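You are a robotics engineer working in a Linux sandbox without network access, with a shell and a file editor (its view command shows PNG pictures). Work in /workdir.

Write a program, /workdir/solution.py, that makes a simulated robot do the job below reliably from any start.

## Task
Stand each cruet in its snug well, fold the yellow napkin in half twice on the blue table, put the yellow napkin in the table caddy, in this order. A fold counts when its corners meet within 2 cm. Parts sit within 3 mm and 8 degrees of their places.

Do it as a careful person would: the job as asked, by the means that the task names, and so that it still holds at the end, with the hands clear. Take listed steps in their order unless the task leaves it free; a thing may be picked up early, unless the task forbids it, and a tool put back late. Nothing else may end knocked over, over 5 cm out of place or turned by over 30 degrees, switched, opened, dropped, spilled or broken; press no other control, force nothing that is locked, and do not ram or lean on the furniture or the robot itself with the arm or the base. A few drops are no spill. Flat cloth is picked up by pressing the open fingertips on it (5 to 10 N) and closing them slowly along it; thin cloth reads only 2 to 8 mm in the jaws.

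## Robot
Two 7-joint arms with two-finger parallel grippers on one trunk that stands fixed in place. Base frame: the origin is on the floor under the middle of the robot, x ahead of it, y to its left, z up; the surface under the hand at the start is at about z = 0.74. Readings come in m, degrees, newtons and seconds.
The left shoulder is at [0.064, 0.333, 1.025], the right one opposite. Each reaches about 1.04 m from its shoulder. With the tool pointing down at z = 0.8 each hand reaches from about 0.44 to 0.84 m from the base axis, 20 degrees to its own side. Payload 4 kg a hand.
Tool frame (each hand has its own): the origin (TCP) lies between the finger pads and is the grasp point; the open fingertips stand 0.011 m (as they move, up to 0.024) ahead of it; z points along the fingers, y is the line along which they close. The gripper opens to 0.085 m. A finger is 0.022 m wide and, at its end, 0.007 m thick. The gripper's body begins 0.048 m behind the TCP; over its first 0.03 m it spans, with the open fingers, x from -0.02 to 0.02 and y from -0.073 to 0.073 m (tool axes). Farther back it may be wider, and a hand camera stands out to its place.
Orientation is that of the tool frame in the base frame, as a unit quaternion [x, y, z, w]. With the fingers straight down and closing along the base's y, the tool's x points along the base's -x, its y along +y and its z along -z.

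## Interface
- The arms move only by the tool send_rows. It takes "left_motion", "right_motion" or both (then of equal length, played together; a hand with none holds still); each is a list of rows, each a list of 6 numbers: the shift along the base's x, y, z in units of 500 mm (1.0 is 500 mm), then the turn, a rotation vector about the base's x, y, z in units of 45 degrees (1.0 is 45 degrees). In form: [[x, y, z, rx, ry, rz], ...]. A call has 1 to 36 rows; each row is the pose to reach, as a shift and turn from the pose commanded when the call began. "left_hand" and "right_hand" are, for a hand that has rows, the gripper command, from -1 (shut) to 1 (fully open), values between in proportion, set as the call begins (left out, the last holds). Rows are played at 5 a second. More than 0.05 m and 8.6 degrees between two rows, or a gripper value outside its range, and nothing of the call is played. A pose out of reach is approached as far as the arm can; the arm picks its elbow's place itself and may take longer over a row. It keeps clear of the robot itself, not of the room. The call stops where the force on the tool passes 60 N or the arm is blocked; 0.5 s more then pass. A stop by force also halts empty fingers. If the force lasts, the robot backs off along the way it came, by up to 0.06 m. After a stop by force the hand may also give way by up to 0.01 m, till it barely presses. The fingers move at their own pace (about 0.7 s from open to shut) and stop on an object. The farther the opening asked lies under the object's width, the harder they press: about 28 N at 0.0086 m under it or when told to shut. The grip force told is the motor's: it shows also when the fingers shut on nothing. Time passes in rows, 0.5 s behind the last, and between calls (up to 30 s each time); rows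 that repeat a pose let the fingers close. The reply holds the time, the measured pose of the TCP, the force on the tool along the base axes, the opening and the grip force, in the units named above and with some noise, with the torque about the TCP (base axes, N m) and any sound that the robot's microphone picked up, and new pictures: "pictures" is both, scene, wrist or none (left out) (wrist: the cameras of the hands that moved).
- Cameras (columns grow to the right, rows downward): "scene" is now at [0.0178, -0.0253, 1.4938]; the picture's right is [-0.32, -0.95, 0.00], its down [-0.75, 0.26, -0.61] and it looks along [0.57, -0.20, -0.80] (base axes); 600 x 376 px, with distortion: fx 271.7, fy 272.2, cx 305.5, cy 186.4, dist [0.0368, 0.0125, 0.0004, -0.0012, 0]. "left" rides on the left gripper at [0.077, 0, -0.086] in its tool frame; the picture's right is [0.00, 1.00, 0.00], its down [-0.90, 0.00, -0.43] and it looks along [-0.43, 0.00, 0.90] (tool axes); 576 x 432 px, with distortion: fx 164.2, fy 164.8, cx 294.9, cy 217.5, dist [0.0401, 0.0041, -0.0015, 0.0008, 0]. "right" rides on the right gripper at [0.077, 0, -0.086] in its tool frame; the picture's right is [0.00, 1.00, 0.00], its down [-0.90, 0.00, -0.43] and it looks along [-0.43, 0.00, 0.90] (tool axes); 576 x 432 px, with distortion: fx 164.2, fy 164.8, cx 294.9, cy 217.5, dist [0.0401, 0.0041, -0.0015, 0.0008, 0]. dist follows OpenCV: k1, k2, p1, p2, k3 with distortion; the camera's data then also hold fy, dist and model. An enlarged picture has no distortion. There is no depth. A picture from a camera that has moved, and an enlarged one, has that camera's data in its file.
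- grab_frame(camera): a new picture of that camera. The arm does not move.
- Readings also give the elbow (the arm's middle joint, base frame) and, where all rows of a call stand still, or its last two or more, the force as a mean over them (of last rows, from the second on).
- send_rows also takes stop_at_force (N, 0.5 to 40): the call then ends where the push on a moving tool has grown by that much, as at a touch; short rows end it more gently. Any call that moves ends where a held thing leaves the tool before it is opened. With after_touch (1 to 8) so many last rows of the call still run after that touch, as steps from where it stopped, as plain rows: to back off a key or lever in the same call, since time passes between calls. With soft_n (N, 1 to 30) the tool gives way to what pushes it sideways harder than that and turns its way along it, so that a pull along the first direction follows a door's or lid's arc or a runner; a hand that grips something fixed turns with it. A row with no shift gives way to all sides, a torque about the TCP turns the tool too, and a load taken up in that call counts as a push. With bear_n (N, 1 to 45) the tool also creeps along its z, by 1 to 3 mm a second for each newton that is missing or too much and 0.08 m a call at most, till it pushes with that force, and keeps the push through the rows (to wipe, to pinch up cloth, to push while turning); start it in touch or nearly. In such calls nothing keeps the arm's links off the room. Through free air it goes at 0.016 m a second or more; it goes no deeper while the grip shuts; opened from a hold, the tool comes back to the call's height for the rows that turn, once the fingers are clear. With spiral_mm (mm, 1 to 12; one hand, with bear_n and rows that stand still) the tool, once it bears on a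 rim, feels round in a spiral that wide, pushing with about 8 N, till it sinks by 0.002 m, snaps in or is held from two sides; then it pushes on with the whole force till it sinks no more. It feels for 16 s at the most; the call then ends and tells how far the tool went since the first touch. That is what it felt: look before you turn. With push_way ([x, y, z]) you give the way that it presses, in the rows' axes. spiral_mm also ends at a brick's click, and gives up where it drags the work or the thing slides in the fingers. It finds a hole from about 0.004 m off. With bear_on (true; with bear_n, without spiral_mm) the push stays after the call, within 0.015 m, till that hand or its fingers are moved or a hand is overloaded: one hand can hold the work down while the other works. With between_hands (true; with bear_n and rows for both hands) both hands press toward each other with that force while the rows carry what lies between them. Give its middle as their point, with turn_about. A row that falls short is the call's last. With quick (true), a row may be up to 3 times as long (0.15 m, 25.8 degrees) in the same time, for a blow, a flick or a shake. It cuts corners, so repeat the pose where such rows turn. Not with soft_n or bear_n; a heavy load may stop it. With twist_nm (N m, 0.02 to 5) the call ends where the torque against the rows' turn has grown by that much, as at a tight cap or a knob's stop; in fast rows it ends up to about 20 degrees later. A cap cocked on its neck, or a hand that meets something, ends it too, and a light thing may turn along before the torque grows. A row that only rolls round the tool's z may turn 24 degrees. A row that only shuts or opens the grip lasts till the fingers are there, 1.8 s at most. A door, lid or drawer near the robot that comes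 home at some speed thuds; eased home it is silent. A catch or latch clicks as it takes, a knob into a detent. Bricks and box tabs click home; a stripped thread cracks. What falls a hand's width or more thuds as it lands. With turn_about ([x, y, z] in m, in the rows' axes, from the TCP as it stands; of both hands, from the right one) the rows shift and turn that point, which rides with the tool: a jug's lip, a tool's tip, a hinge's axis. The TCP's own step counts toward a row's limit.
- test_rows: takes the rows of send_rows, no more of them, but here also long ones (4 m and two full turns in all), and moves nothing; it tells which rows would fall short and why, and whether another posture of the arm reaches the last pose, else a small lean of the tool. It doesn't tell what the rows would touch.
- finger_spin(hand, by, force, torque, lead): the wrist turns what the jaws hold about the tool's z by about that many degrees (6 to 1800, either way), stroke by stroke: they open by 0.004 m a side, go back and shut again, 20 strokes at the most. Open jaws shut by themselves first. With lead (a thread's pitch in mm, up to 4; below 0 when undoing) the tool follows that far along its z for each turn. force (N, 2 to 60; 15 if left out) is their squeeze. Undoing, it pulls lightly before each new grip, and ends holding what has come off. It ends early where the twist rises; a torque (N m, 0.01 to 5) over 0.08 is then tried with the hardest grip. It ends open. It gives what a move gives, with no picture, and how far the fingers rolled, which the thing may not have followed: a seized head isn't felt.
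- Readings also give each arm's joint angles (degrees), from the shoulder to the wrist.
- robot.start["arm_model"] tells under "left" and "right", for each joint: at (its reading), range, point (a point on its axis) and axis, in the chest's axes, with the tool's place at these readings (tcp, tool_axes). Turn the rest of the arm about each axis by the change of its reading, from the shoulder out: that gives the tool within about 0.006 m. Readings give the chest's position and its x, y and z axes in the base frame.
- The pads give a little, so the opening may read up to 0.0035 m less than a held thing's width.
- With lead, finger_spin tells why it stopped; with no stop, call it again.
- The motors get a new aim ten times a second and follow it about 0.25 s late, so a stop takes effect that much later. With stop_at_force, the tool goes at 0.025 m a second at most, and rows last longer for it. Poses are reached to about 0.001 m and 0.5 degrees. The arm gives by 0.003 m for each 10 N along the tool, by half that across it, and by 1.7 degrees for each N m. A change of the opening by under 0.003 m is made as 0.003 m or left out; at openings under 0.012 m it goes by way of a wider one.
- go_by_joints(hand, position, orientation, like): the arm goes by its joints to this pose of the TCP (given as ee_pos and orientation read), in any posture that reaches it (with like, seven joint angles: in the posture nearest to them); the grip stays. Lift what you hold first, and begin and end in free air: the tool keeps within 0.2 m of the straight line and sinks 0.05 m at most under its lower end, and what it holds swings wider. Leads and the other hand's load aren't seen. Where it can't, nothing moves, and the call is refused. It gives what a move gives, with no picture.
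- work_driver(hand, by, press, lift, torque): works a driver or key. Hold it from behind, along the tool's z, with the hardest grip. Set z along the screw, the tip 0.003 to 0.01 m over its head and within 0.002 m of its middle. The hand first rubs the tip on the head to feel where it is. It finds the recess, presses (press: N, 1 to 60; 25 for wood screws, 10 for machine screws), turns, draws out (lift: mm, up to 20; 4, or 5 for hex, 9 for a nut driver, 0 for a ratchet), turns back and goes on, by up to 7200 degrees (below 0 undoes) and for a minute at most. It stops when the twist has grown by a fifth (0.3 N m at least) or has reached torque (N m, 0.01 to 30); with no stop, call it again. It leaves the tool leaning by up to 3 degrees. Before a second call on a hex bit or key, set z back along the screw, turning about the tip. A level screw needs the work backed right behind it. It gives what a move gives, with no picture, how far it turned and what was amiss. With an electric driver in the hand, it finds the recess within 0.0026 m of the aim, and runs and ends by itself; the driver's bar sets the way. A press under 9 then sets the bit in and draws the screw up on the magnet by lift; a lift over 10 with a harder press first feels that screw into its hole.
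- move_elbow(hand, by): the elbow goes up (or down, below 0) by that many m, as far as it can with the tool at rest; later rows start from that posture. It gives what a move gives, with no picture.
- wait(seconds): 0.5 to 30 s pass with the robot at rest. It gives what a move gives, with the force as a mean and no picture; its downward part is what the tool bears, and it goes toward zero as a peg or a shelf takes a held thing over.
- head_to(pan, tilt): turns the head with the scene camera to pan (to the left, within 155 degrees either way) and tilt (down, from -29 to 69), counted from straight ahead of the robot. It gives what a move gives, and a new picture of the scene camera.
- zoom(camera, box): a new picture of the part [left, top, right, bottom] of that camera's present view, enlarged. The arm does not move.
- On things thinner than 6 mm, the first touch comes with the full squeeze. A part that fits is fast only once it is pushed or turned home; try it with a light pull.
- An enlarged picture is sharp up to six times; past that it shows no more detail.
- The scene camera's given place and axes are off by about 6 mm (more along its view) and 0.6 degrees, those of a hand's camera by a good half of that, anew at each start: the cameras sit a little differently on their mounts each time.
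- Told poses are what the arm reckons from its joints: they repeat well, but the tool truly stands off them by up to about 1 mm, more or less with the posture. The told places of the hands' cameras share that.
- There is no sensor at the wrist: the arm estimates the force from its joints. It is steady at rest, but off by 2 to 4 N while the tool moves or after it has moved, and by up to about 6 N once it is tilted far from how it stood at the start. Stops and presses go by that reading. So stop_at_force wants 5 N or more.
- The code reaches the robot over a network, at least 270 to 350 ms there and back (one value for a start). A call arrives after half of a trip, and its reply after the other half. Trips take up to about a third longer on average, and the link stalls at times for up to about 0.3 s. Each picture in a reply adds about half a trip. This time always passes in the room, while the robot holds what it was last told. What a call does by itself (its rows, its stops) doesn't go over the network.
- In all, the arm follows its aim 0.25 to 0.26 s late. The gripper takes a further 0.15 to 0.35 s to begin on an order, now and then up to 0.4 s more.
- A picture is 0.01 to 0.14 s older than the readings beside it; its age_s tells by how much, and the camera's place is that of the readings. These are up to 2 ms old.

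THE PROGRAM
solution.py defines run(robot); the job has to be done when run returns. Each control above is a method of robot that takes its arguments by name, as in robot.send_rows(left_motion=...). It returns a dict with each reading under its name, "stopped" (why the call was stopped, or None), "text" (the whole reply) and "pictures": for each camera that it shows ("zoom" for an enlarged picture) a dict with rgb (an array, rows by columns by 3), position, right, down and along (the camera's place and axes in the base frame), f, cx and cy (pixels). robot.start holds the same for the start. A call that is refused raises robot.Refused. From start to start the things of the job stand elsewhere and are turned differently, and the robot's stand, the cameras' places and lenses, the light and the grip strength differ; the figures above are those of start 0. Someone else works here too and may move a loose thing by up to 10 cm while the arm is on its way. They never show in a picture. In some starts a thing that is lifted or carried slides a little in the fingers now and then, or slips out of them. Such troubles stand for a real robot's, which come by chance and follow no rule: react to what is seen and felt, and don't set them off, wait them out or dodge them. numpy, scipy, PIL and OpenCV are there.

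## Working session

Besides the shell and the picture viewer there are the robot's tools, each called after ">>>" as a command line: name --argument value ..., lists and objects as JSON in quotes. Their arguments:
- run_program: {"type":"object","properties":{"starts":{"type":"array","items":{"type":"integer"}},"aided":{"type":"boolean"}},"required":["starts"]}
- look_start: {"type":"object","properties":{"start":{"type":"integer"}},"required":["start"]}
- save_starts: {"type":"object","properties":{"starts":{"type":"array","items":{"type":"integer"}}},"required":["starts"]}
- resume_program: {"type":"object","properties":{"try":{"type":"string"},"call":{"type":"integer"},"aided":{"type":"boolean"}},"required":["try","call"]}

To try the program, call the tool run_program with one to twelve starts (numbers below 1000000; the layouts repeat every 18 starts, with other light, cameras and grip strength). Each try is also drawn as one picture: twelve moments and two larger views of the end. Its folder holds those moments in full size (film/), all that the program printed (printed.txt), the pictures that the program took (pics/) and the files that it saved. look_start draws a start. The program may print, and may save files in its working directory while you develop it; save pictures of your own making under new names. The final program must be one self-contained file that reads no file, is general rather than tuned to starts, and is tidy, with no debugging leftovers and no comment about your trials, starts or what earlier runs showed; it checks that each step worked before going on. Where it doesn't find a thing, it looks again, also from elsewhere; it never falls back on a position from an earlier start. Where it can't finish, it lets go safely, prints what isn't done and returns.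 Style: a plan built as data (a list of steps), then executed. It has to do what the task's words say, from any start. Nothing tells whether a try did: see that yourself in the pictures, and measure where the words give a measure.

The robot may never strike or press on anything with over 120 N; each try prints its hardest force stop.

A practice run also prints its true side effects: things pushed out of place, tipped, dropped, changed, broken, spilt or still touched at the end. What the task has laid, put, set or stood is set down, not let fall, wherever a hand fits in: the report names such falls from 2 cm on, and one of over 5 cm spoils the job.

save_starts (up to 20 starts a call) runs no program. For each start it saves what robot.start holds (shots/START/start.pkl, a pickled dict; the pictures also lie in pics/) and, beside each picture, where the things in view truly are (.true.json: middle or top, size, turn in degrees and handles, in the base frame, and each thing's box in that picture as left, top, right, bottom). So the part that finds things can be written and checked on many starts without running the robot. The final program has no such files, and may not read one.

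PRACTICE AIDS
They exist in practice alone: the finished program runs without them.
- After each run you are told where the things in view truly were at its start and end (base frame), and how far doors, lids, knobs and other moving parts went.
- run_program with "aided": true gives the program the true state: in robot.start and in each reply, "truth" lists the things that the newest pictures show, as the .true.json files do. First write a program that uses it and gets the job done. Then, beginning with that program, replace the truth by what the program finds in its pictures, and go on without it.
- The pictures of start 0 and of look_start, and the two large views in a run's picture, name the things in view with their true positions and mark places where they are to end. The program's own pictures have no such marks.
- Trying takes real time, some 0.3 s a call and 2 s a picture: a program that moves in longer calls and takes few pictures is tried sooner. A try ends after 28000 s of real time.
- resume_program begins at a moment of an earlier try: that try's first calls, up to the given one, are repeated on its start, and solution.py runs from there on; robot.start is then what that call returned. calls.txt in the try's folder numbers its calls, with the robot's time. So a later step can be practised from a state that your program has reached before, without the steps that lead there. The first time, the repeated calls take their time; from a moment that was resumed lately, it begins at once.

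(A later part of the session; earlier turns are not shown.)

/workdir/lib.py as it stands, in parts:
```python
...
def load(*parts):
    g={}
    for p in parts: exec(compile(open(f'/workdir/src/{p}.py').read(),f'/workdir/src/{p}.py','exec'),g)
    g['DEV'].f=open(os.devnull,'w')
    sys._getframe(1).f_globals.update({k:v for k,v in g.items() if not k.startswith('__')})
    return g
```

```bash
cd /workdir; cat src/cruets.py; cat src/main0.py
```

```text
# ---------------------------------------------------------------- what is known, and looking

PARKED = {"left": (np.array([0.32, 0.42, 1.10]), tool(20, 0)), "right": (np.array([0.33, -0.72, 1.08]), tool(-50, 0))}
TRAY_FLOOR = 0.746


class Job:
    """The robot and what it has found out about the table."""

    def __init__(self, robot):
        self.rig = Rig(robot)
        self.table = None
        self.caddy = None
        self.stances = {}
        self.seated = set()
        self.last_seen = []

    def on_table(self, point):
        """How far inside the table's outline a point lies."""
        return cv2.pointPolygonTest(self.table, (float(point[0]), float(point[1])), True)

    def standing(self, cruet):
        return Stance(self.caddy.well(cruet), UP) if cruet in self.seated else self.stances[cruet]

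    def posts(self, but=None):
        """The cruets as upright cylinders: rows of x, y, radius and height of the top."""
        return np.array([post for cruet in self.stances if cruet != but
                         for post in posts_of(cruet, self.standing(cruet))]).reshape(-1, 4)


def posts_of(cruet, stance):
    corners = profile(cruet)[2:-1]
    if stance.axis[2] < 0.7:
        return [(*(stance.foot + stance.axis * h)[:2], cruet.diameter / 2, stance.foot[2] + cruet.diameter / 2)
                for h in np.arange(0.005, cruet.height, 0.01)]
    steps = [(r, h) for low, high in zip(corners, corners[1:]) for r, h in np.linspace(low, high, 3)]
    return [(*stance.foot[:2], r, stance.foot[2] + h) for r, h in steps]


def park(job, *hands):
    for hand in hands:
        if not job.rig.arrived(hand, PARKED[hand], 0.03):
            job.rig.swing(hand, PARKED[hand])


def view_table(job):
    """The head camera's picture of the whole table, with both arms out of the way."""
    park(job, *HANDS)
    DEV.tag = "table"  #dbg
    return job.rig.look("scene", at_height(job.table.mean(0), TABLE_Z), 0.6)


def find_table(job):
    park(job, *HANDS)
    for pan in (0, -45, 45):
        job.rig.turn_head(heading(pan) * 0.7 + UP * TABLE_Z)
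        DEV.tag = "room"  #dbg
        job.table = spot_table(job.rig.look("scene", heading(pan) * 0.7 + UP * TABLE_Z, 2.0))
        if job.table is not None:
            job.rig.turn_head(at_height((job.table.min(0) + job.table.max(0)) / 2, TABLE_Z) * [0.85, 1, 1])
            outline_now = spot_table(view_table(job))
            job.table = job.table if outline_now is None else outline_now
            return
    raise Failure("no blue table is in sight")


def find_caddy(job):
    """Find the caddy roughly, with the head camera."""
    yaws = np.arange(0, 360, 3) if job.caddy is None else job.caddy.yaw + np.arange(-45, 46, 2)
    caddy, score = spot_caddy(view_table(job), Chart(job.table.min(0) - 0.1, job.table.max(0) + 0.1, 0.003), yaws)
    DEV.log("caddy", caddy, score)  #dbg
    if score < 0.7:
        raise Failure("the caddy is not in sight")
    job.caddy = caddy


def view_wells(job, tilt=45, roll=180, distance=0.26):
    middle = job.caddy.point(0, WELL_ROW, CADDY_TOP)
    job.rig.swing("right", viewpoint(middle, distance, job.rig.arms["right"].bearing(middle), tilt, roll))
    DEV.tag = "wells"  #dbg
    return job.rig.look("right", middle, 0.17)


def measure_wells(job):
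    """Look at the wells from four sides, for the caddy's place and the right camera's true mounting."""
    find_caddy(job)
    job.rig.camera_errors["right"] = np.zeros(6)
    views = [view_wells(job, *angles) for angles in ((45, 100, 0.28), (58, 180, 0.36), (45, 260, 0.28), (40, 180, 0.28))]
    guess, _ = spot_caddy(views[-1], Chart.around(job.caddy, 0.2, 0.002), job.caddy.yaw + np.arange(-6, 7, 1.5))
    caddy, error, share = fit_caddy(views, guess, CRUETS, True, (0.005, 0.005, 0.003, 0.002, 0.001))
    DEV.log("calibrated", caddy, error * 1000, share)  #dbg
    if share < 0.55:
        raise Failure("the views of the wells do not agree")
    job.caddy, job.rig.camera_errors["right"] = caddy, error


def track_caddy(job, view, cruet):
    """Bring the caddy's place up to date from a close view; tells whether the cruet's well was seen."""
    for wide in (False, True):
        guess = job.caddy
        if wide:
            guess, _ = spot_caddy(view, Chart.around(guess, 0.3, 0.002), guess.yaw + np.arange(-20, 21, 1.5))
        caddy = fit_caddy([view], guess, CRUETS)[0]
        caddy, _, share = fit_caddy([view], caddy, [cruet], spans=(0.001,))
        DEV.log("track", wide, np.array(caddy) - job.caddy, share)  #dbg
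        if share > 0.5:
            job.caddy = caddy
            return True
    return False


def ground_under(views, cruet, foot):
    """The height of what a cruet stands on: the blue table, or else a tray."""
    ring = at_height(foot, TABLE_Z) + heading(np.arange(0, 360, 15)) * (cruet.diameter / 2 + 0.003)
    blue = np.mean([blueness(sample(view.rgb, view.pixels(ring)[None])) > 0.05 for view in views])
    return TABLE_Z if blue > 0.25 else TRAY_FLOOR


def survey(job, cruets, spot):
    """Look at a spot from three sides with the right hand, and note which of the cruets are there."""
    rig, spot = job.rig, at_height(spot, 0.77)
    views = []
    for turn, tilt in ((-40, 28), (0, 15), (40, 28)):
        rig.swing("right", viewpoint(spot, 0.36, rig.arms["right"].bearing(spot) + turn, tilt))
        DEV.tag = "survey"  #dbg
        views.append(rig.look("right", spot, 0.22))
    matches = [(score, cruet, stance) for cruet in cruets
               for score, stance in spot_cruet(views, cruet, Chart.around(spot, 0.23, 0.002), TABLE_Z + 0.004)]
    for score, cruet, stance in sorted(matches, key=lambda match: -match[0]):
        crowded = any(norm(job.standing(other).foot - stance.foot) < (other.diameter + cruet.diameter) / 2
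                      for other in job.stances)
        if cruet in job.stances or crowded or score < 0.55 or job.on_table(stance.foot) < -0.02:
            continue
        foot = at_height(stance.foot, ground_under(views, cruet, stance.foot))
        stance, share = fit_cruet(views, cruet, Stance(foot, UP), (0.003, 0.003, 0.0002), 0.02)
        DEV.log("found", cruet.name, round(score, 2), stance.foot, round(share, 2), DEV.off(cruet, stance))  #dbg
        if share > 0.55:
            job.stances[cruet] = stance


def find_cruets(job, spots=()):
    """Find all cruets whose place is not known: first at the given spots, then where the head sees a likeness."""
    spots, searched = list(spots), []
    for _ in range(4):
        missing = [cruet for cruet in CRUETS if cruet not in job.stances]
        if not missing:
            return
        if not spots:
            view, chart = view_table(job), Chart(job.table.min(0), job.table.max(0), 0.003)
            hints = [[stance.foot for _, stance in spot_cruet([view], cruet, chart, TABLE_Z, count=12)
                      if all(norm((stance.foot - old)[:2]) > 0.1 for old in searched)] for cruet in missing]
            hints = np.array([places[0] for places in hints if places])
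            if not len(hints):
                break
            hints = hints[norm(hints - hints[norm(hints[:, None] - hints).sum(1).argmin()]) < 0.3]
            spots = [(hints.min(0) + hints.max(0)) / 2]
        searched.append(spots.pop(0))
        survey(job, missing, searched[-1])
    missing = [cruet.name for cruet in CRUETS if cruet not in job.stances]
    if missing:
        raise Failure("not found: " + ", ".join(missing))


# ---------------------------------------------------------------- standing the cruets in their wells

GRASP_HEIGHT = 0.048
PICK_PLAY, PLACE_PLAY = 0.014, 0.006
Carry = namedtuple("Carry", "merit room tilt pick_yaw place_yaw")


def hand_spheres(gap):
    """The hand as spheres in the tool frame: rows of x, y, z and radius."""
    half, tip = gap / 2, tip_reach(gap)
    links = ((0.007, 0.004, 0.004, 0.005), (0.007, 0.004, 0.014, 0.005), (0.007, 0.004, 0.024, 0.005),
             (0.005, 0.007, 0.034, 0.009), (0.009, 0.008, 0.047, 0.011), (0.004, 0.022, 0.050, 0.010))
    finger = [(side * x, half + y, tip - back, r) for x, y, back, r in links for side in (1, -1)]
    finger += [(0, half / 2 + 0.042, -0.058, 0.013), (0, 0.058, -0.08, 0.014)]
    body = [(0, 0, z, 0.04) for z in (-0.10, -0.13)] + [(0, 0, z, 0.048) for z in (-0.17, -0.21, -0.26, -0.31)]
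    camera = [(0.08, y, -0.10, 0.03) for y in (-0.02, 0, 0.02)]
    return np.array(finger + [(x, -y, z, r) for x, y, z, r in finger] + body + camera)


def clearance(pose, spheres, posts):
    """The least distance between spheres that ride on the tool and upright cylinders."""
    if not len(posts):
        return 1.0
    centres = (pose[0] + pose[1].apply(spheres[:, :3]))[:, None]
    beside, above = norm(centres[..., :2] - posts[:, :2]) - posts[:, 2], centres[..., 2] - posts[:, 3]
    distance = np.hypot(np.maximum(beside, 0), np.maximum(above, 0)) + np.minimum(np.maximum(beside, above), 0)
    return float((distance - spheres[:, 3:]).min())


def best_heading(arm, point, tilt, gap, posts):
    """The roomiest way to reach a point at this tilt, as (merit, room, yaw)."""
    spheres, options = hand_spheres(gap), []
    for turn in range(-80, 81, 10):
        yaw = arm.bearing(point) + turn
        if 0.30 < arm.stretch((point, tool(yaw, tilt))) < WRIST_REACH - 0.005:
            room = clearance((point, tool(yaw, tilt)), spheres, posts)
            options.append((min(room, 0.012) - abs(turn) * 3e-5, room, yaw))
    for merit, room, yaw in sorted(options, reverse=True):
        postures = [arm.solve((point + UP * lift, tool(yaw, tilt))) for lift in (0, 0.12)]
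        if all(joints is not None for joints in postures):
            straight_wrist = max(0, 25 - min(joints[5] for joints in postures))
            return merit - 1e-4 * straight_wrist, room, yaw
    return -1.0, -1.0, 0.0


def plan_carry(job, cruet):
    """The tilt and the two headings that leave the hand most room at the cruet and at its well."""
    arm, posts, options = job.rig.arms["right"], job.posts(cruet), []
    for tilt in range(30 if cruet.necked else 14, 56, 8):
        pick = best_heading(arm, job.stances[cruet].foot + UP * GRASP_HEIGHT, tilt, cruet.diameter + PICK_PLAY, posts)
        place = best_heading(arm, job.caddy.well(cruet) + UP * GRASP_HEIGHT, tilt, cruet.diameter + PLACE_PLAY, posts)
        merit = min(pick[0], place[0]) + 0.3 * max(pick[0], place[0]) - tilt * 2e-5
        options.append(Carry(merit, min(pick[1], place[1]), tilt, pick[2], place[2]))
    return max(options)


def cruet_order(job):
    """Narrow ones first, so that no tall one stands beside the next well, unless one is hemmed in."""
    order, seated = [], set(job.seated)
    while len(order) < len(CRUETS):
        rooms = {}
        for cruet in CRUETS:
            if cruet not in order and max(rooms.values(), default=0) < 0.005:
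                rooms[cruet] = plan_carry(job, cruet).room
        order.append(max(rooms, key=rooms.get))
        job.seated.add(order[-1])
    job.seated = seated
    return order


def sight_cruet(job, cruet, stance, within):
    """Look for a cruet within some distance of where it should stand; returns its stance or None."""
    view = job.rig.look("right", stance.foot + UP * cruet.height / 2, 0.07 + within)
    for score, match in spot_cruet([view], cruet, Chart.around(stance.foot, within, 0.001), stance.foot[2], count=2):
        match, share = fit_cruet([view], cruet, match, (0.003, 0.003, 0.0001), 0.02)
        DEV.log("sight", cruet.name, round(score, 2), round(share, 2), (match.foot - stance.foot) * 1000, DEV.off(cruet, match))  #dbg
        if score > 0.4 and share > 0.6:
            return match
    return None


def refit_cruet(job, cruet, stance):
    """The cruet's exact stance from right above it, or None if it is not there."""
    view = job.rig.look("right", stance.foot + UP * cruet.height * 0.7, 0.05)
    match, share = fit_cruet([view], cruet, stance, (0.003, 0.003, 0.0001), 0.02, (0.004, 0.003, 0.002, 0.001))
    DEV.log("refit", cruet.name, round(share, 2), (match.foot - stance.foot) * 1000, DEV.off(cruet, match))  #dbg
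    return match if share > 0.5 and norm(match.foot - stance.foot) < 0.006 else None


def lose(job, cruet, spot, why):
    """Note that a cruet has to be looked for, and give up this attempt."""
    job.stances.pop(cruet, None)
    job.seated.discard(cruet)
    job.last_seen = [spot]
    raise Failure(f"the {cruet.name} cruet {why}")


def pick_cruet(job, cruet):
    """Grasp a standing cruet; returns the carry and where its foot is from the TCP, in tool axes."""
    rig, stance = job.rig, job.stances[cruet]
    carry = plan_carry(job, cruet)
    DEV.log("PLAN", cruet.name, carry); DEV.tag = cruet.name + "_hover"  #dbg
    if carry.room < -0.002:
        raise Failure(f"there is no room for the hand at the {cruet.name} cruet")
    turn = tool(carry.pick_yaw, carry.tilt)
    rig.swing("right", viewpoint(stance.foot + UP * 0.03, 0.30, carry.pick_yaw, min(carry.tilt, 25)))
    rig.grip("right", FULL_GAP)
    stance = sight_cruet(job, cruet, stance, 0.01) or lose(job, cruet, stance.foot, "is no longer where it stood")
    over = (stance.foot + UP * (cruet.height + 0.03), turn)
    rig.move("right", raised(over, 0.90), over, grip=cruet.diameter + PICK_PLAY)
    DEV.tag = cruet.name + "_near"  #dbg
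    if not rig.arrived("right", over):
        raise Failure(f"the hand does not get over the {cruet.name} cruet")
    stance = refit_cruet(job, cruet, stance) or lose(job, cruet, stance.foot, "is no longer where it stood")
    job.stances[cruet] = stance
    grasp = (stance.foot + UP * GRASP_HEIGHT, turn)
    rig.move("right", raised(grasp, over[0][2]), grasp, step=0.02, stop_at_force=9)
    DEV.tag = cruet.name + "_open"  #dbg
    if not rig.arrived("right", grasp) or refit_cruet(job, cruet, stance) is None:
        lose(job, cruet, stance.foot, "is not between the fingers")
    rig.grip("right", 0.0)
    if abs(rig.gap("right") - cruet.diameter + 0.0007) > 0.002:
        gap = rig.gap("right")
        rig.grip("right", cruet.diameter + PICK_PLAY)
        lose(job, cruet, stance.foot, f"was not grasped: the fingers read {gap * 1000:.0f} mm")
    DEV.tag = cruet.name + "_held"  #dbg
    stance = refit_cruet(job, cruet, stance) or stance
    p, r = rig.pose("right")
    return carry, r.inv().apply(stance.foot - p)


def holds(job, cruet):
    return job.rig.gap("right") > cruet.diameter - 0.005


def carry_cruet(job, cruet, goal):
    """Take the held cruet to above `goal`, no higher than the other cruets make it necessary."""
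    rig, start, posts = job.rig, job.rig.pose("right"), job.posts(cruet)
    load = np.r_[start[1].inv().apply(UP * (cruet.diameter / 2 - GRASP_HEIGHT - 0.015)), cruet.diameter / 2]
    spheres, turn = np.vstack([hand_spheres(cruet.diameter), load]), (goal[1] * start[1].inv()).as_rotvec()
    for z in np.arange(0.86, 0.95, 0.01):
        way = [(at_height(start[0] + (goal[0] - start[0]) * s, z), Rotation.from_rotvec(turn * s) * start[1])
               for s in np.linspace(0, 1, 40)]
        if min(clearance(pose, spheres, posts) for pose in way) > 0.008:
            break
    stopped = rig.move("right", way[0], way[-1], step=0.035, hold=2)
    if stopped:
        rig.call("wait", seconds=1.0)
    if not holds(job, cruet):
        lose(job, cruet, rig.pose("right")[0], "slipped out of the fingers")
    if not rig.arrived("right", way[-1], 0.01):
        rig.swing("right", way[-1])


def lower_cruet(job, cruet, foot, turn, offset):
    """Lower the held cruet until it bears; returns how far above `foot` it stopped, but for any slide."""
    rig, goal = job.rig, foot - turn.apply(offset)
    rig.move("right", (at_height(goal, rig.pose("right")[0][2]), turn), (goal + UP * 0.045, turn), step=0.03, hold=2)
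    drift = at_height(rig.pose("right")[0] - goal, 0)
    if norm(drift) > 0.003:
        raise Failure(f"the hand does not get the {cruet.name} cruet over its place")
    rig.move("right", (goal + UP * 0.04, turn), (goal - UP * 0.004, turn), step=0.01, stop_at_force=9)
    return rig.pose("right")[0][2] - goal[2]


def release_cruet(job, cruet):
    job.rig.grip("right", cruet.diameter + PLACE_PLAY)
    job.rig.move("right", raised(job.rig.pose("right"), CADDY_FLOOR + cruet.height + 0.05), step=0.03, hold=0)


def insert_cruet(job, cruet, carry, offset):
    """Bring the held cruet to its well and push it home; tells whether it went in."""
    rig, turn = job.rig, tool(carry.place_yaw, carry.tilt)
    for back in (0.07, 0.12, 0.04, 0.10):
        before = job.caddy.well(cruet)
        carry_cruet(job, cruet, (before - heading(carry.place_yaw) * (back + 0.002 * max(0, 40 - carry.tilt)), turn))
        DEV.tag = cruet.name + "_well"  #dbg
        if track_caddy(job, rig.look("right", at_height(before, CADDY_TOP), 0.09 if back == 0.07 else 0.2), cruet):
            if norm(job.caddy.well(cruet) - before) < 0.02:
                break
    else:
        return False
    well = job.caddy.well(cruet)
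    left = lower_cruet(job, cruet, well, turn, offset)
    DEV.log("LOWERED", cruet.name, round(left, 4))  #dbg
    down = dict(hold=2, bear_n=10, push_way=[0, 0, -1])
    if left > 0.0155:
        rig.shift("right", np.zeros(3), spiral_mm=5, **down)
    elif left > 0.002:
        rig.shift("right", np.zeros(3), soft_n=4, **dict(down, hold=8))
    p, r = rig.pose("right")
    DEV.log("SEAT", cruet.name, (p + r.apply(offset) - well) * 1000)  #dbg
    if not holds(job, cruet):
        lose(job, cruet, p, "slipped out of the fingers")
    stands_at = (p + r.apply(offset))[2] - well[2]
    return stands_at < 0.0155 or left - stands_at > 0.012


def set_cruet_aside(job, cruet, offset):
    """Stand the held cruet on the caddy's floor, from where it can be grasped afresh."""
    spot, turn = job.caddy.point(0, -0.02, CADDY_FLOOR), job.rig.pose("right")[1]
    carry_cruet(job, cruet, (spot, turn))
    lower_cruet(job, cruet, spot, turn, offset)
    release_cruet(job, cruet)
    job.stances[cruet] = Stance(spot, UP)


def stand_cruet(job, cruet):
    rig = job.rig
    if cruet not in job.stances:
        find_cruets(job, job.last_seen)
    carry, offset = pick_cruet(job, cruet)
    if not insert_cruet(job, cruet, carry, offset):
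        set_cruet_aside(job, cruet, offset)
        find_caddy(job)
        raise Failure(f"the {cruet.name} cruet did not go into its well")
    p, r = rig.pose("right")
    stance = Stance(at_height(p + r.apply(offset), CADDY_FLOOR), UP)
    release_cruet(job, cruet)
    rig.move("right", raised(viewpoint(stance.foot + UP * 0.04, 0.22, carry.place_yaw, 32), 0.90), grip=FULL_GAP)
    DEV.tag = cruet.name + "_stood"  #dbg
    if sight_cruet(job, cruet, stance, 0.005) is None:
        lose(job, cruet, stance.foot, "is not seen in its well")
    job.seated.add(cruet)

def run(robot):
    job = Job(robot); DEV.truth(robot.start)
    def do(f, *a):
        for i in range(3):
            try: return f(job, *a)
            except Failure as e: print('retry:', e); DEV.log('FAIL', e)
    do(find_table); do(measure_wells); do(find_cruets)
    for c in cruet_order(job): do(stand_cruet, c)
    view_table(job)
```

```bash
cd /workdir; cat src/sight.py; cat mv.py lg.py lib.py
```

```text
# ---------------------------------------------------------------- edges

def tones(view):
    """The picture on a square-root scale, where edges in light and in shade weigh alike."""
    return cv2.GaussianBlur(np.sqrt(view.rgb.astype(np.float32) + 8), (0, 0), 0.9)


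def find_edges(view, image, points, normals, span):
    """Search along each normal for an edge: any change of colour, or in one channel a darkening.

    Returns the pixels found, the normals in the picture scaled to metres, and which are clear.
    """
    steps = np.linspace(-span, span, 41)
    lines = view.pixels(points[:, None] + normals[:, None] * steps[:, None])
    across = (lines[:, -1] - lines[:, 0]) / (2 * span)
    slope = np.gradient(sample(image, lines), axis=1)
    slope = (norm(slope) if slope.ndim == 3 else -slope) / (norm(across)[:, None] * (steps[1] - steps[0]))
    slope = ndimage.gaussian_filter1d(slope, 1.0, axis=1)
    best = (slope * (1 - 0.5 * (steps / span) ** 2)).argmax(1)
    rows = np.arange(len(points))
    clear = view.inside(lines).all(1) & (slope[rows, best] > 0.12) & (best > 1) & (best < len(steps) - 2)
    tangent = view.pixels(points + 1e-4 * np.cross(normals, unit(points - view.origin))) - view.pixels(points)
    square = unit(tangent[:, ::-1] * [1, -1])
    return lines[rows, best], square * norm(points - view.origin)[:, None] / view.focal, clear


def settle(misses, start, expected, spread):
    """Robust least squares on edge distances, with the result expected within `spread`."""
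    def weighted(x):
        d = misses(x) / 0.0004
        return np.r_[d / (1 + d * d / 2) ** 0.35, (x - expected) / spread]
    return least_squares(weighted, start, x_scale=spread, max_nfev=25).x


# ---------------------------------------------------------------- the cruets

Cruet = namedtuple("Cruet", "name diameter height necked colour well")
CRUETS = (Cruet("herb", 0.021, 0.060, False, (62, 95, 45), 0.1225),
          Cruet("pepper", 0.026, 0.066, False, (55, 44, 35), 0.085),
          Cruet("salt", 0.031, 0.072, False, (190, 175, 160), 0.0425),
          Cruet("mustard", 0.036, 0.060, False, (125, 66, 33), -0.005),
          Cruet("vinegar", 0.041, 0.095, True, (115, 40, 35), -0.0575),
          Cruet("oil", 0.046, 0.105, True, (190, 138, 38), -0.115))
STEEL, CORK = (185, 183, 182), (210, 155, 95)
Stance = namedtuple("Stance", "foot axis")


def profile(cruet):
    """Radius and height of the corners of a cruet's side, from the foot up."""
    r, h = cruet.diameter / 2, cruet.height
    top = [(r, h - 0.052), (0.008, h - 0.030), (0.008, h - 0.004), (0.0045, h)] if cruet.necked else [(r, h - 0.005), (0.003, h)]
    return np.array([(0, 0), (r, 0), *top, (0, h)])


def outline(cruet, stance, eye, spacing=0.003):
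    """Points on the edges of a cruet as seen from `eye`, with normals square to the line of sight."""
    to_eye = eye - stance.foot
    rise = to_eye @ stance.axis
    ahead = unit(to_eye - rise * stance.axis + 1e-9)
    aside, away = np.cross(stance.axis, ahead), to_eye @ ahead
    corners = profile(cruet)
    faces = unit(np.diff(corners, axis=0)[:, ::-1] * [1, -1])
    marks = []
    for low, high, (out, up) in zip(corners[1:-2], corners[2:-1], faces[1:-1]):
        for r, h in np.linspace(low, high, int(norm(high - low) / spacing) + 2)[1:-1]:
            cosine = (r - up / out * (rise - h)) / max(away, 1e-6)
            if abs(cosine) < 1:
                marks += [(r, h, side * np.arccos(cosine), out, up) for side in (1, -1)]
    for i, ((r, h), below, above) in enumerate(zip(corners[1:-1], faces[:-1], faces[1:])):
        if below[0] * above[1] - below[1] * above[0] <= 0:
            continue
        for angle in np.linspace(-np.pi, np.pi, int(2 * np.pi * r / spacing), endpoint=False):
            sight = np.array([away * np.cos(angle) - r, rise - h])
            cap_rim = i == 1 and not cruet.necked and above @ sight > 0
            if cap_rim or (below @ sight) * (above @ sight) < 0:
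                marks.append((r, h, angle, *unit(sight[::-1] * [1, -1])))
    r, h, angle, out, up = np.array(marks).T[..., None]
    radial = np.cos(angle) * ahead + np.sin(angle) * aside
    return stance.foot + r * radial + h * stance.axis, out * radial + up * stance.axis


def edge_field(view):
    """Edge direction as a doubled angle, its length near 1 on clear edges and near 0 elsewhere."""
    image = tones(view)
    dx, dy = (cv2.Sobel(image, -1, *order, scale=1 / 8) for order in ((1, 0), (0, 1)))
    xx, yy, xy = (cv2.GaussianBlur((a * b).sum(-1), (0, 0), 0.8) for a, b in ((dx, dx), (dy, dy), (dx, dy)))
    return np.dstack([xx - yy, 2 * xy]) / (xx + yy + 0.3 ** 2)[..., None]


def outline_scores(view, field, cruet, stance, shifts):
    """How well the outline lies on edges of the picture, for each shift of the cruet."""
    points, normals = outline(cruet, stance, view.origin, 0.005)
    along = view.pixels(points + 1e-4 * np.cross(normals, unit(points - view.origin))) - view.pixels(points)
    angle = 2 * np.arctan2(along[:, 0], -along[:, 1])
    pixels = view.pixels(points + shifts[:, None])
    agree = (sample(field, pixels) * np.stack([np.cos(angle), np.sin(angle)], -1)).sum(-1)
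    return np.where(view.inside(pixels), agree, 0).mean(1)


def likeness(rgb, colour):
    """1 where a colour is met, falling toward 0 with a different tint or a very different brightness."""
    seen, wanted = rgb.astype(float) + 8, np.array(colour) + 8.0
    tint = seen / seen.sum(-1, keepdims=True) - wanted / wanted.sum()
    return np.exp(-(norm(tint) / 0.09) ** 2 - (np.log(seen.max(-1) / wanted.max()) / 0.8) ** 2)


def colour_scores(view, cruet, stance, shifts):
    """How well body and stopper show their colours, for each shift of the cruet."""
    to_eye = view.origin - stance.foot
    ahead = unit(to_eye - (to_eye @ stance.axis) * stance.axis + 1e-9)
    around = Rotation.from_rotvec(np.radians([-35, 0, 35])[:, None] * stance.axis).apply(ahead)
    r, h = cruet.diameter / 2, cruet.height
    body = [(r, 0.03), (0.7 * r, h - 0.042)] if cruet.necked else [(r, 0.015), (r, 0.033)]
    stopper = [(0.007, h - 0.004)] if cruet.necked else [(0.8 * r, h - 0.004)]
    scores = []
    for marks, colour in ((body, cruet.colour), (stopper, CORK if cruet.necked else STEEL)):
        points = np.vstack([stance.foot + around * out + stance.axis * up for out, up in marks])
        pixels = view.pixels(points + shifts[:, None])
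        scores.append((likeness(sample(view.rgb, pixels), colour) * view.inside(pixels)).mean(1))
    return 0.6 * scores[0] + 0.4 * scores[1]


def match_scores(views, fields, cruet, stance, shifts):
    return np.mean([outline_scores(view, field, cruet, stance, shifts) + 0.5 * colour_scores(view, cruet, stance, shifts)
                    for view, field in zip(views, fields)], 0)


def spot_cruet(views, cruet, chart, z, axes=(UP,), count=4):
    """The best matches on the chart for a cruet with its foot at height z, as (score, stance)."""
    views = [view.coarse(at_height(chart.xy.mean((0, 1)), z), 0.0009) for view in views]
    fields, block, matches = [edge_field(view) for view in views], int(0.07 / chart.cell), []
    bare = np.all([blueness(chart.draw(view, z + 0.02)[0]) > 0.1 for view in views], 0)
    for axis in axes:
        scores = np.zeros(bare.shape)
        for i, j in np.ndindex(*(-(-np.array(bare.shape) // block))):
            part = np.s_[i * block:(i + 1) * block, j * block:(j + 1) * block]
            if bare[part].all():
                continue
            middle = chart.xy[part].mean((0, 1))
            shifts = np.pad((chart.xy[part] - middle).reshape(-1, 2), ((0, 0), (0, 1)))
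            stance = Stance(at_height(middle, z), axis)
            scores[part] = match_scores(views, fields, cruet, stance, shifts).reshape(scores[part].shape)
        peaks = np.argwhere((scores == ndimage.maximum_filter(scores, int(0.02 / chart.cell))) & (scores > 0.3))
        matches += [(scores[tuple(index)], Stance(chart.place(index, z), axis)) for index in peaks]
    return sorted(matches, key=lambda match: -match[0])[:count]


def fit_cruet(views, cruet, stance, shift_spread, lean_spread, spans=(0.003, 0.002, 0.001)):
    """Move a cruet's outline onto the edges in the views; returns its stance and the share matched."""
    views = [view.coarse(stance.foot, 0.0004) for view in views]
    images, pivot = [tones(view) for view in views], cruet.height / 2
    middle, sideways = stance.foot + stance.axis * pivot, np.linalg.svd(stance.axis[None])[2][1:]
    spread = np.r_[shift_spread, np.radians([lean_spread, lean_spread])]

    def carried(x, points):
        return middle + x[:3] + Rotation.from_rotvec(x[3:] @ sideways).apply(points - middle)

    def stance_at(x):
        foot, above = carried(x, np.array([stance.foot, stance.foot + stance.axis]))
        return Stance(foot, above - foot)

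    x = np.zeros(5)
    for span in spans:
        found, total = [], 0
        for view, image in zip(views, images):
            points, normals = outline(cruet, stance_at(x), view.origin, 0.002)
            pixels, squares, clear = find_edges(view, image, points, normals, span)
            rest = middle + Rotation.from_rotvec(-x[3:] @ sideways).apply(points - middle - x[:3])
            found.append((view, rest[clear], pixels[clear], squares[clear]))
            total += len(points)

        def misses(x):
            return np.concatenate([((view.pixels(carried(x, rest)) - pixels) * squares).sum(1)
                                   for view, rest, pixels, squares in found if len(rest)] + [[1.0]])
        x = settle(misses, x, np.zeros(5), spread)
    return stance_at(x), float(np.sum(np.abs(misses(x)) < 0.0005)) / total


# ---------------------------------------------------------------- the caddy

CADDY_SIDE, CADDY_TOP, CADDY_FLOOR = 0.30, 0.767, 0.747
WELL_ROW, WELL_LIP = 0.114, 0.0053


class Caddy(namedtuple("Caddy", "x y yaw")):
    """The caddy's middle, and the direction of its row of wells from the widest to the narrowest."""

    def point(self, along, across, z):
        along, across = np.asarray(along, float)[..., None], np.asarray(across, float)[..., None]
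        return np.array([self.x, self.y, z]) + along * heading(self.yaw) + across * heading(self.yaw + 90)

    def well(self, cruet):
        return self.point(cruet.well, WELL_ROW, CADDY_FLOOR)

    def lips(self, cruets):
        """Points on the outer edge of the steel lips of these cruets' wells, with their normals."""
        normals = heading(self.yaw + np.arange(0, 360, 6))
        points = [at_height(self.well(c), CADDY_TOP) + normals * (c.diameter / 2 + WELL_LIP) for c in cruets]
        return np.vstack(points), np.tile(normals, (len(cruets), 1))


class Chart:
    """A level grid over the table, rows along x and columns along y."""

    def __init__(self, low, high, cell):
        self.low, self.cell = np.array(low[:2], float), cell
        self.xy = np.stack(np.meshgrid(*(np.arange(a, b, cell) for a, b in zip(low[:2], high[:2])), indexing="ij"), -1)

    @classmethod
    def around(cls, point, radius, cell):
        return cls(np.array(point[:2]) - radius, np.array(point[:2]) + radius, cell)

    def draw(self, view, z, image=None):
        """The picture laid on the plane at height z, and where it has anything to show."""
        pixels = view.pixels(np.dstack([self.xy, np.full(self.xy.shape[:2], z)]))
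        return sample(view.rgb if image is None else image, pixels), view.inside(pixels)

    def place(self, index, z):
        return at_height(self.low + np.array(index) * self.cell, z)


def blueness(rgb):
    """Above 0 on the table top, well below 0 on wood, cork and the napkin's yellow."""
    rgb = rgb.astype(np.float32)
    return (rgb[..., 2] - rgb[..., 0]) / (rgb[..., 2] + rgb[..., 0] + 20)


def steel(view):
    return tones(view).min(-1)


def spot_caddy(view, chart, yaws):
    """The best match for a wooden square on blue with a row of steel rings along one side."""
    rgb, seen = chart.draw(view, CADDY_TOP)
    wood = np.clip(-blueness(rgb) * 6, -1, 1) * seen
    bright = chart.draw(view, CADDY_TOP, steel(view))[0]
    thin = np.clip(bright - cv2.GaussianBlur(bright, (0, 0), 0.004 / chart.cell), -2, 2) * seen
    cells = int(0.24 / chart.cell)
    offsets = np.stack(np.mgrid[-cells:cells + 1, -cells:cells + 1], -1) * chart.cell
    best = (-np.inf, None)
    for yaw in yaws:
        along, across = offsets @ heading(yaw)[:2], offsets @ heading(yaw + 90)[:2]
        edge = np.maximum(np.abs(along), np.abs(across)) - CADDY_SIDE / 2
        square = np.where(np.abs(edge) < 0.015, -np.sign(edge), 0)
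        rings = sum(np.exp(-((np.hypot(along - c.well, across - WELL_ROW) - c.diameter / 2 - 0.003) / 0.002) ** 2) for c in CRUETS)
        score = sum(cv2.filter2D(image.astype(np.float32), -1, kernel / np.abs(kernel).sum(), borderType=cv2.BORDER_CONSTANT)
                    for image, kernel in ((wood, square), (thin, rings)))
        index = np.unravel_index(score.argmax(), score.shape)
        best = max(best, (score[index], Caddy(*chart.place(index, 0)[:2], float(yaw))))
    return best[1], best[0]


def fit_caddy(views, caddy, cruets, with_camera=False, spans=(0.004, 0.0025, 0.0015, 0.001)):
    """Move the wells' lips onto their edges in the views, if asked together with the camera's error.

    Returns the caddy, that error and the share of the edges matched in the worst view.
    """
    images = [steel(view) for view in views]
    start = x = np.r_[caddy, np.zeros(6)]
    spread = np.r_[0.01, 0.01, 3.0, np.array([0.002] * 3 + [0.003] * 3) * (1 if with_camera else 1e-4)]
    for span in spans:
        points, normals = Caddy(*x[:3]).lips(cruets)
        found = [find_edges(view.corrected(x[3:]), image, points, normals, span) for view, image in zip(views, images)]

        def by_view(x):
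            lips = Caddy(*x[:3]).lips(cruets)[0]
            return [((view.corrected(x[3:]).pixels(lips) - pixels) * squares).sum(1)[clear]
                    for view, (pixels, squares, clear) in zip(views, found)]
        x = settle(lambda x: np.concatenate(by_view(x)), x, start, spread)
    shares = [np.sum(np.abs(d) < 0.0005) / max(view.inside(view.pixels(points)).sum(), 40) for view, d in zip(views, by_view(x))]
    return Caddy(*x[:3]), x[3:], float(min(shares))


def spot_table(view):
    """The outline of the largest blue area at the height of the table, or None."""
    chart = Chart((0.1, -1.3), (1.5, 1.3), 0.005)
    rgb, seen = chart.draw(view, TABLE_Z)
    blue = (blueness(rgb) > 0.1) & seen
    blue &= rgb[..., 2] > 0.45 * np.median(rgb[..., 2][blue]) if blue.any() else False
    labels, count = ndimage.label(ndimage.binary_opening(blue, iterations=2))
    sizes = np.bincount(labels.ravel())[1:] * chart.cell ** 2
    if not count or sizes.max() < 0.15:
        return None
    return cv2.convexHull(chart.xy[labels == 1 + sizes.argmax()].astype(np.float32))[:, 0]
import sys,glob,re,pickle,cv2,numpy as np
# usage: mv.py runglob tagregex W cols
fs=[f for d in sorted(glob.glob(f'runs/{sys.argv[1]}'),key=lambda d:(d[:8],int(re.findall(r'start(\d+)',d)[0]))) for f in sorted(glob.glob(d+'/v*.pkl')) if re.search(sys.argv[2],f.split('/')[-1][:-4])]
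W=int(sys.argv[3]); cols=int(sys.argv[4]); H=W*3//4; rows=[]
for f in fs:
    im=cv2.imdecode(pickle.load(open(f,'rb'))['pic']['rgb'],1); s=min(W/im.shape[1],H/im.shape[0]); im=cv2.resize(im,None,fx=s,fy=s,interpolation=cv2.INTER_AREA)
    o=np.zeros((H,W,3),np.uint8); o[:im.shape[0],:im.shape[1]]=im[:H,:W]
    cv2.putText(o,f.split('start')[1][:-4],(3,12),0,0.42,(0,0,255),1); rows.append(o)
while len(rows)%cols: rows.append(rows[0]*0)
cv2.imwrite('my/a.png',np.vstack([np.hstack(rows[i:i+cols]) for i in range(0,len(rows),cols)])); print(len(fs))
import sys,re,glob
# lg.py run pattern before after
L=open(glob.glob(f'runs/{sys.argv[1]}/log.txt')[0]).read().split('\n')
b,a=int(sys.argv[3]),int(sys.argv[4]); last=-1
for i,l in enumerate(L):
    if re.search(sys.argv[2],l):
        for j in range(max(i-b,last+1),min(len(L),i+a+1)):
            s=L[j].replace('send_rows ','').replace("'",'').replace('right_hand','rh').replace('left_hand','lh').replace('stopped in row','row').replace('the force on the tool changed by as much as was asked','force')
            s=re.sub(r'(\d\.\d{4})\d+',r'\1',s); s=re.sub(r'; the commanded pose.*','',s)
            if len(sys.argv)<6: s=re.sub(r' q \[[^\]]*\]','',s)
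            print(s[:210]); last=j
import sys,glob,os
def load(*parts):
    g={}
    for p in parts: exec(compile(open(f'/workdir/src/{p}.py').read(),f'/workdir/src/{p}.py','exec'),g)
    g['DEV'].f=open(os.devnull,'w')
    sys._getframe(1).f_globals.update({k:v for k,v in g.items() if not k.startswith('__')})
    return g
```

View /workdir/start0/pics/000_scene.png

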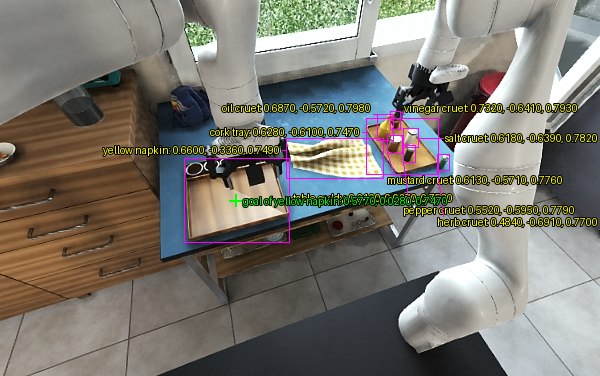

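```bash
cd /workdir; python mv.py '019_start[01]*' '.' 400 4; ls runs/019_start0 | head -40; cat shots/0/pics/*scene*.true.json | python -c "
import json,sys
d=json.load(sys.stdin)
for t in (d if isinstance(d,list) else d['things']):
    if 'napkin' in str(t.get('name')): print(json.dumps(t)[:1500])
" | head -20
```

```text
14
calls.txt
film
film.png
log.txt
pics
printed.txt
solution.py
v003_start.pkl
v009_d1.pkl
v018_flat.pkl
v034_f1.pkl
v045_hang2.pkl
v047_laid2.pkl
v053_f2.pkl
{"name": "yellow napkin", "centre": [0.66, -0.336, 0.749], "corners": [[0.712, -0.489, 0.741], [0.79, -0.19, 0.741], [0.648, -0.19, 0.741], [0.512, -0.48, 0.741]], "top_z": 0.781, "own_corners": [[0.79, -0.19, 0.741], [0.648, -0.19, 0.741], [0.512, -0.48, 0.741], [0.683, -0.476, 0.741]], "lies_open": 0.48, "box": [286, 138, 383, 178]}
```

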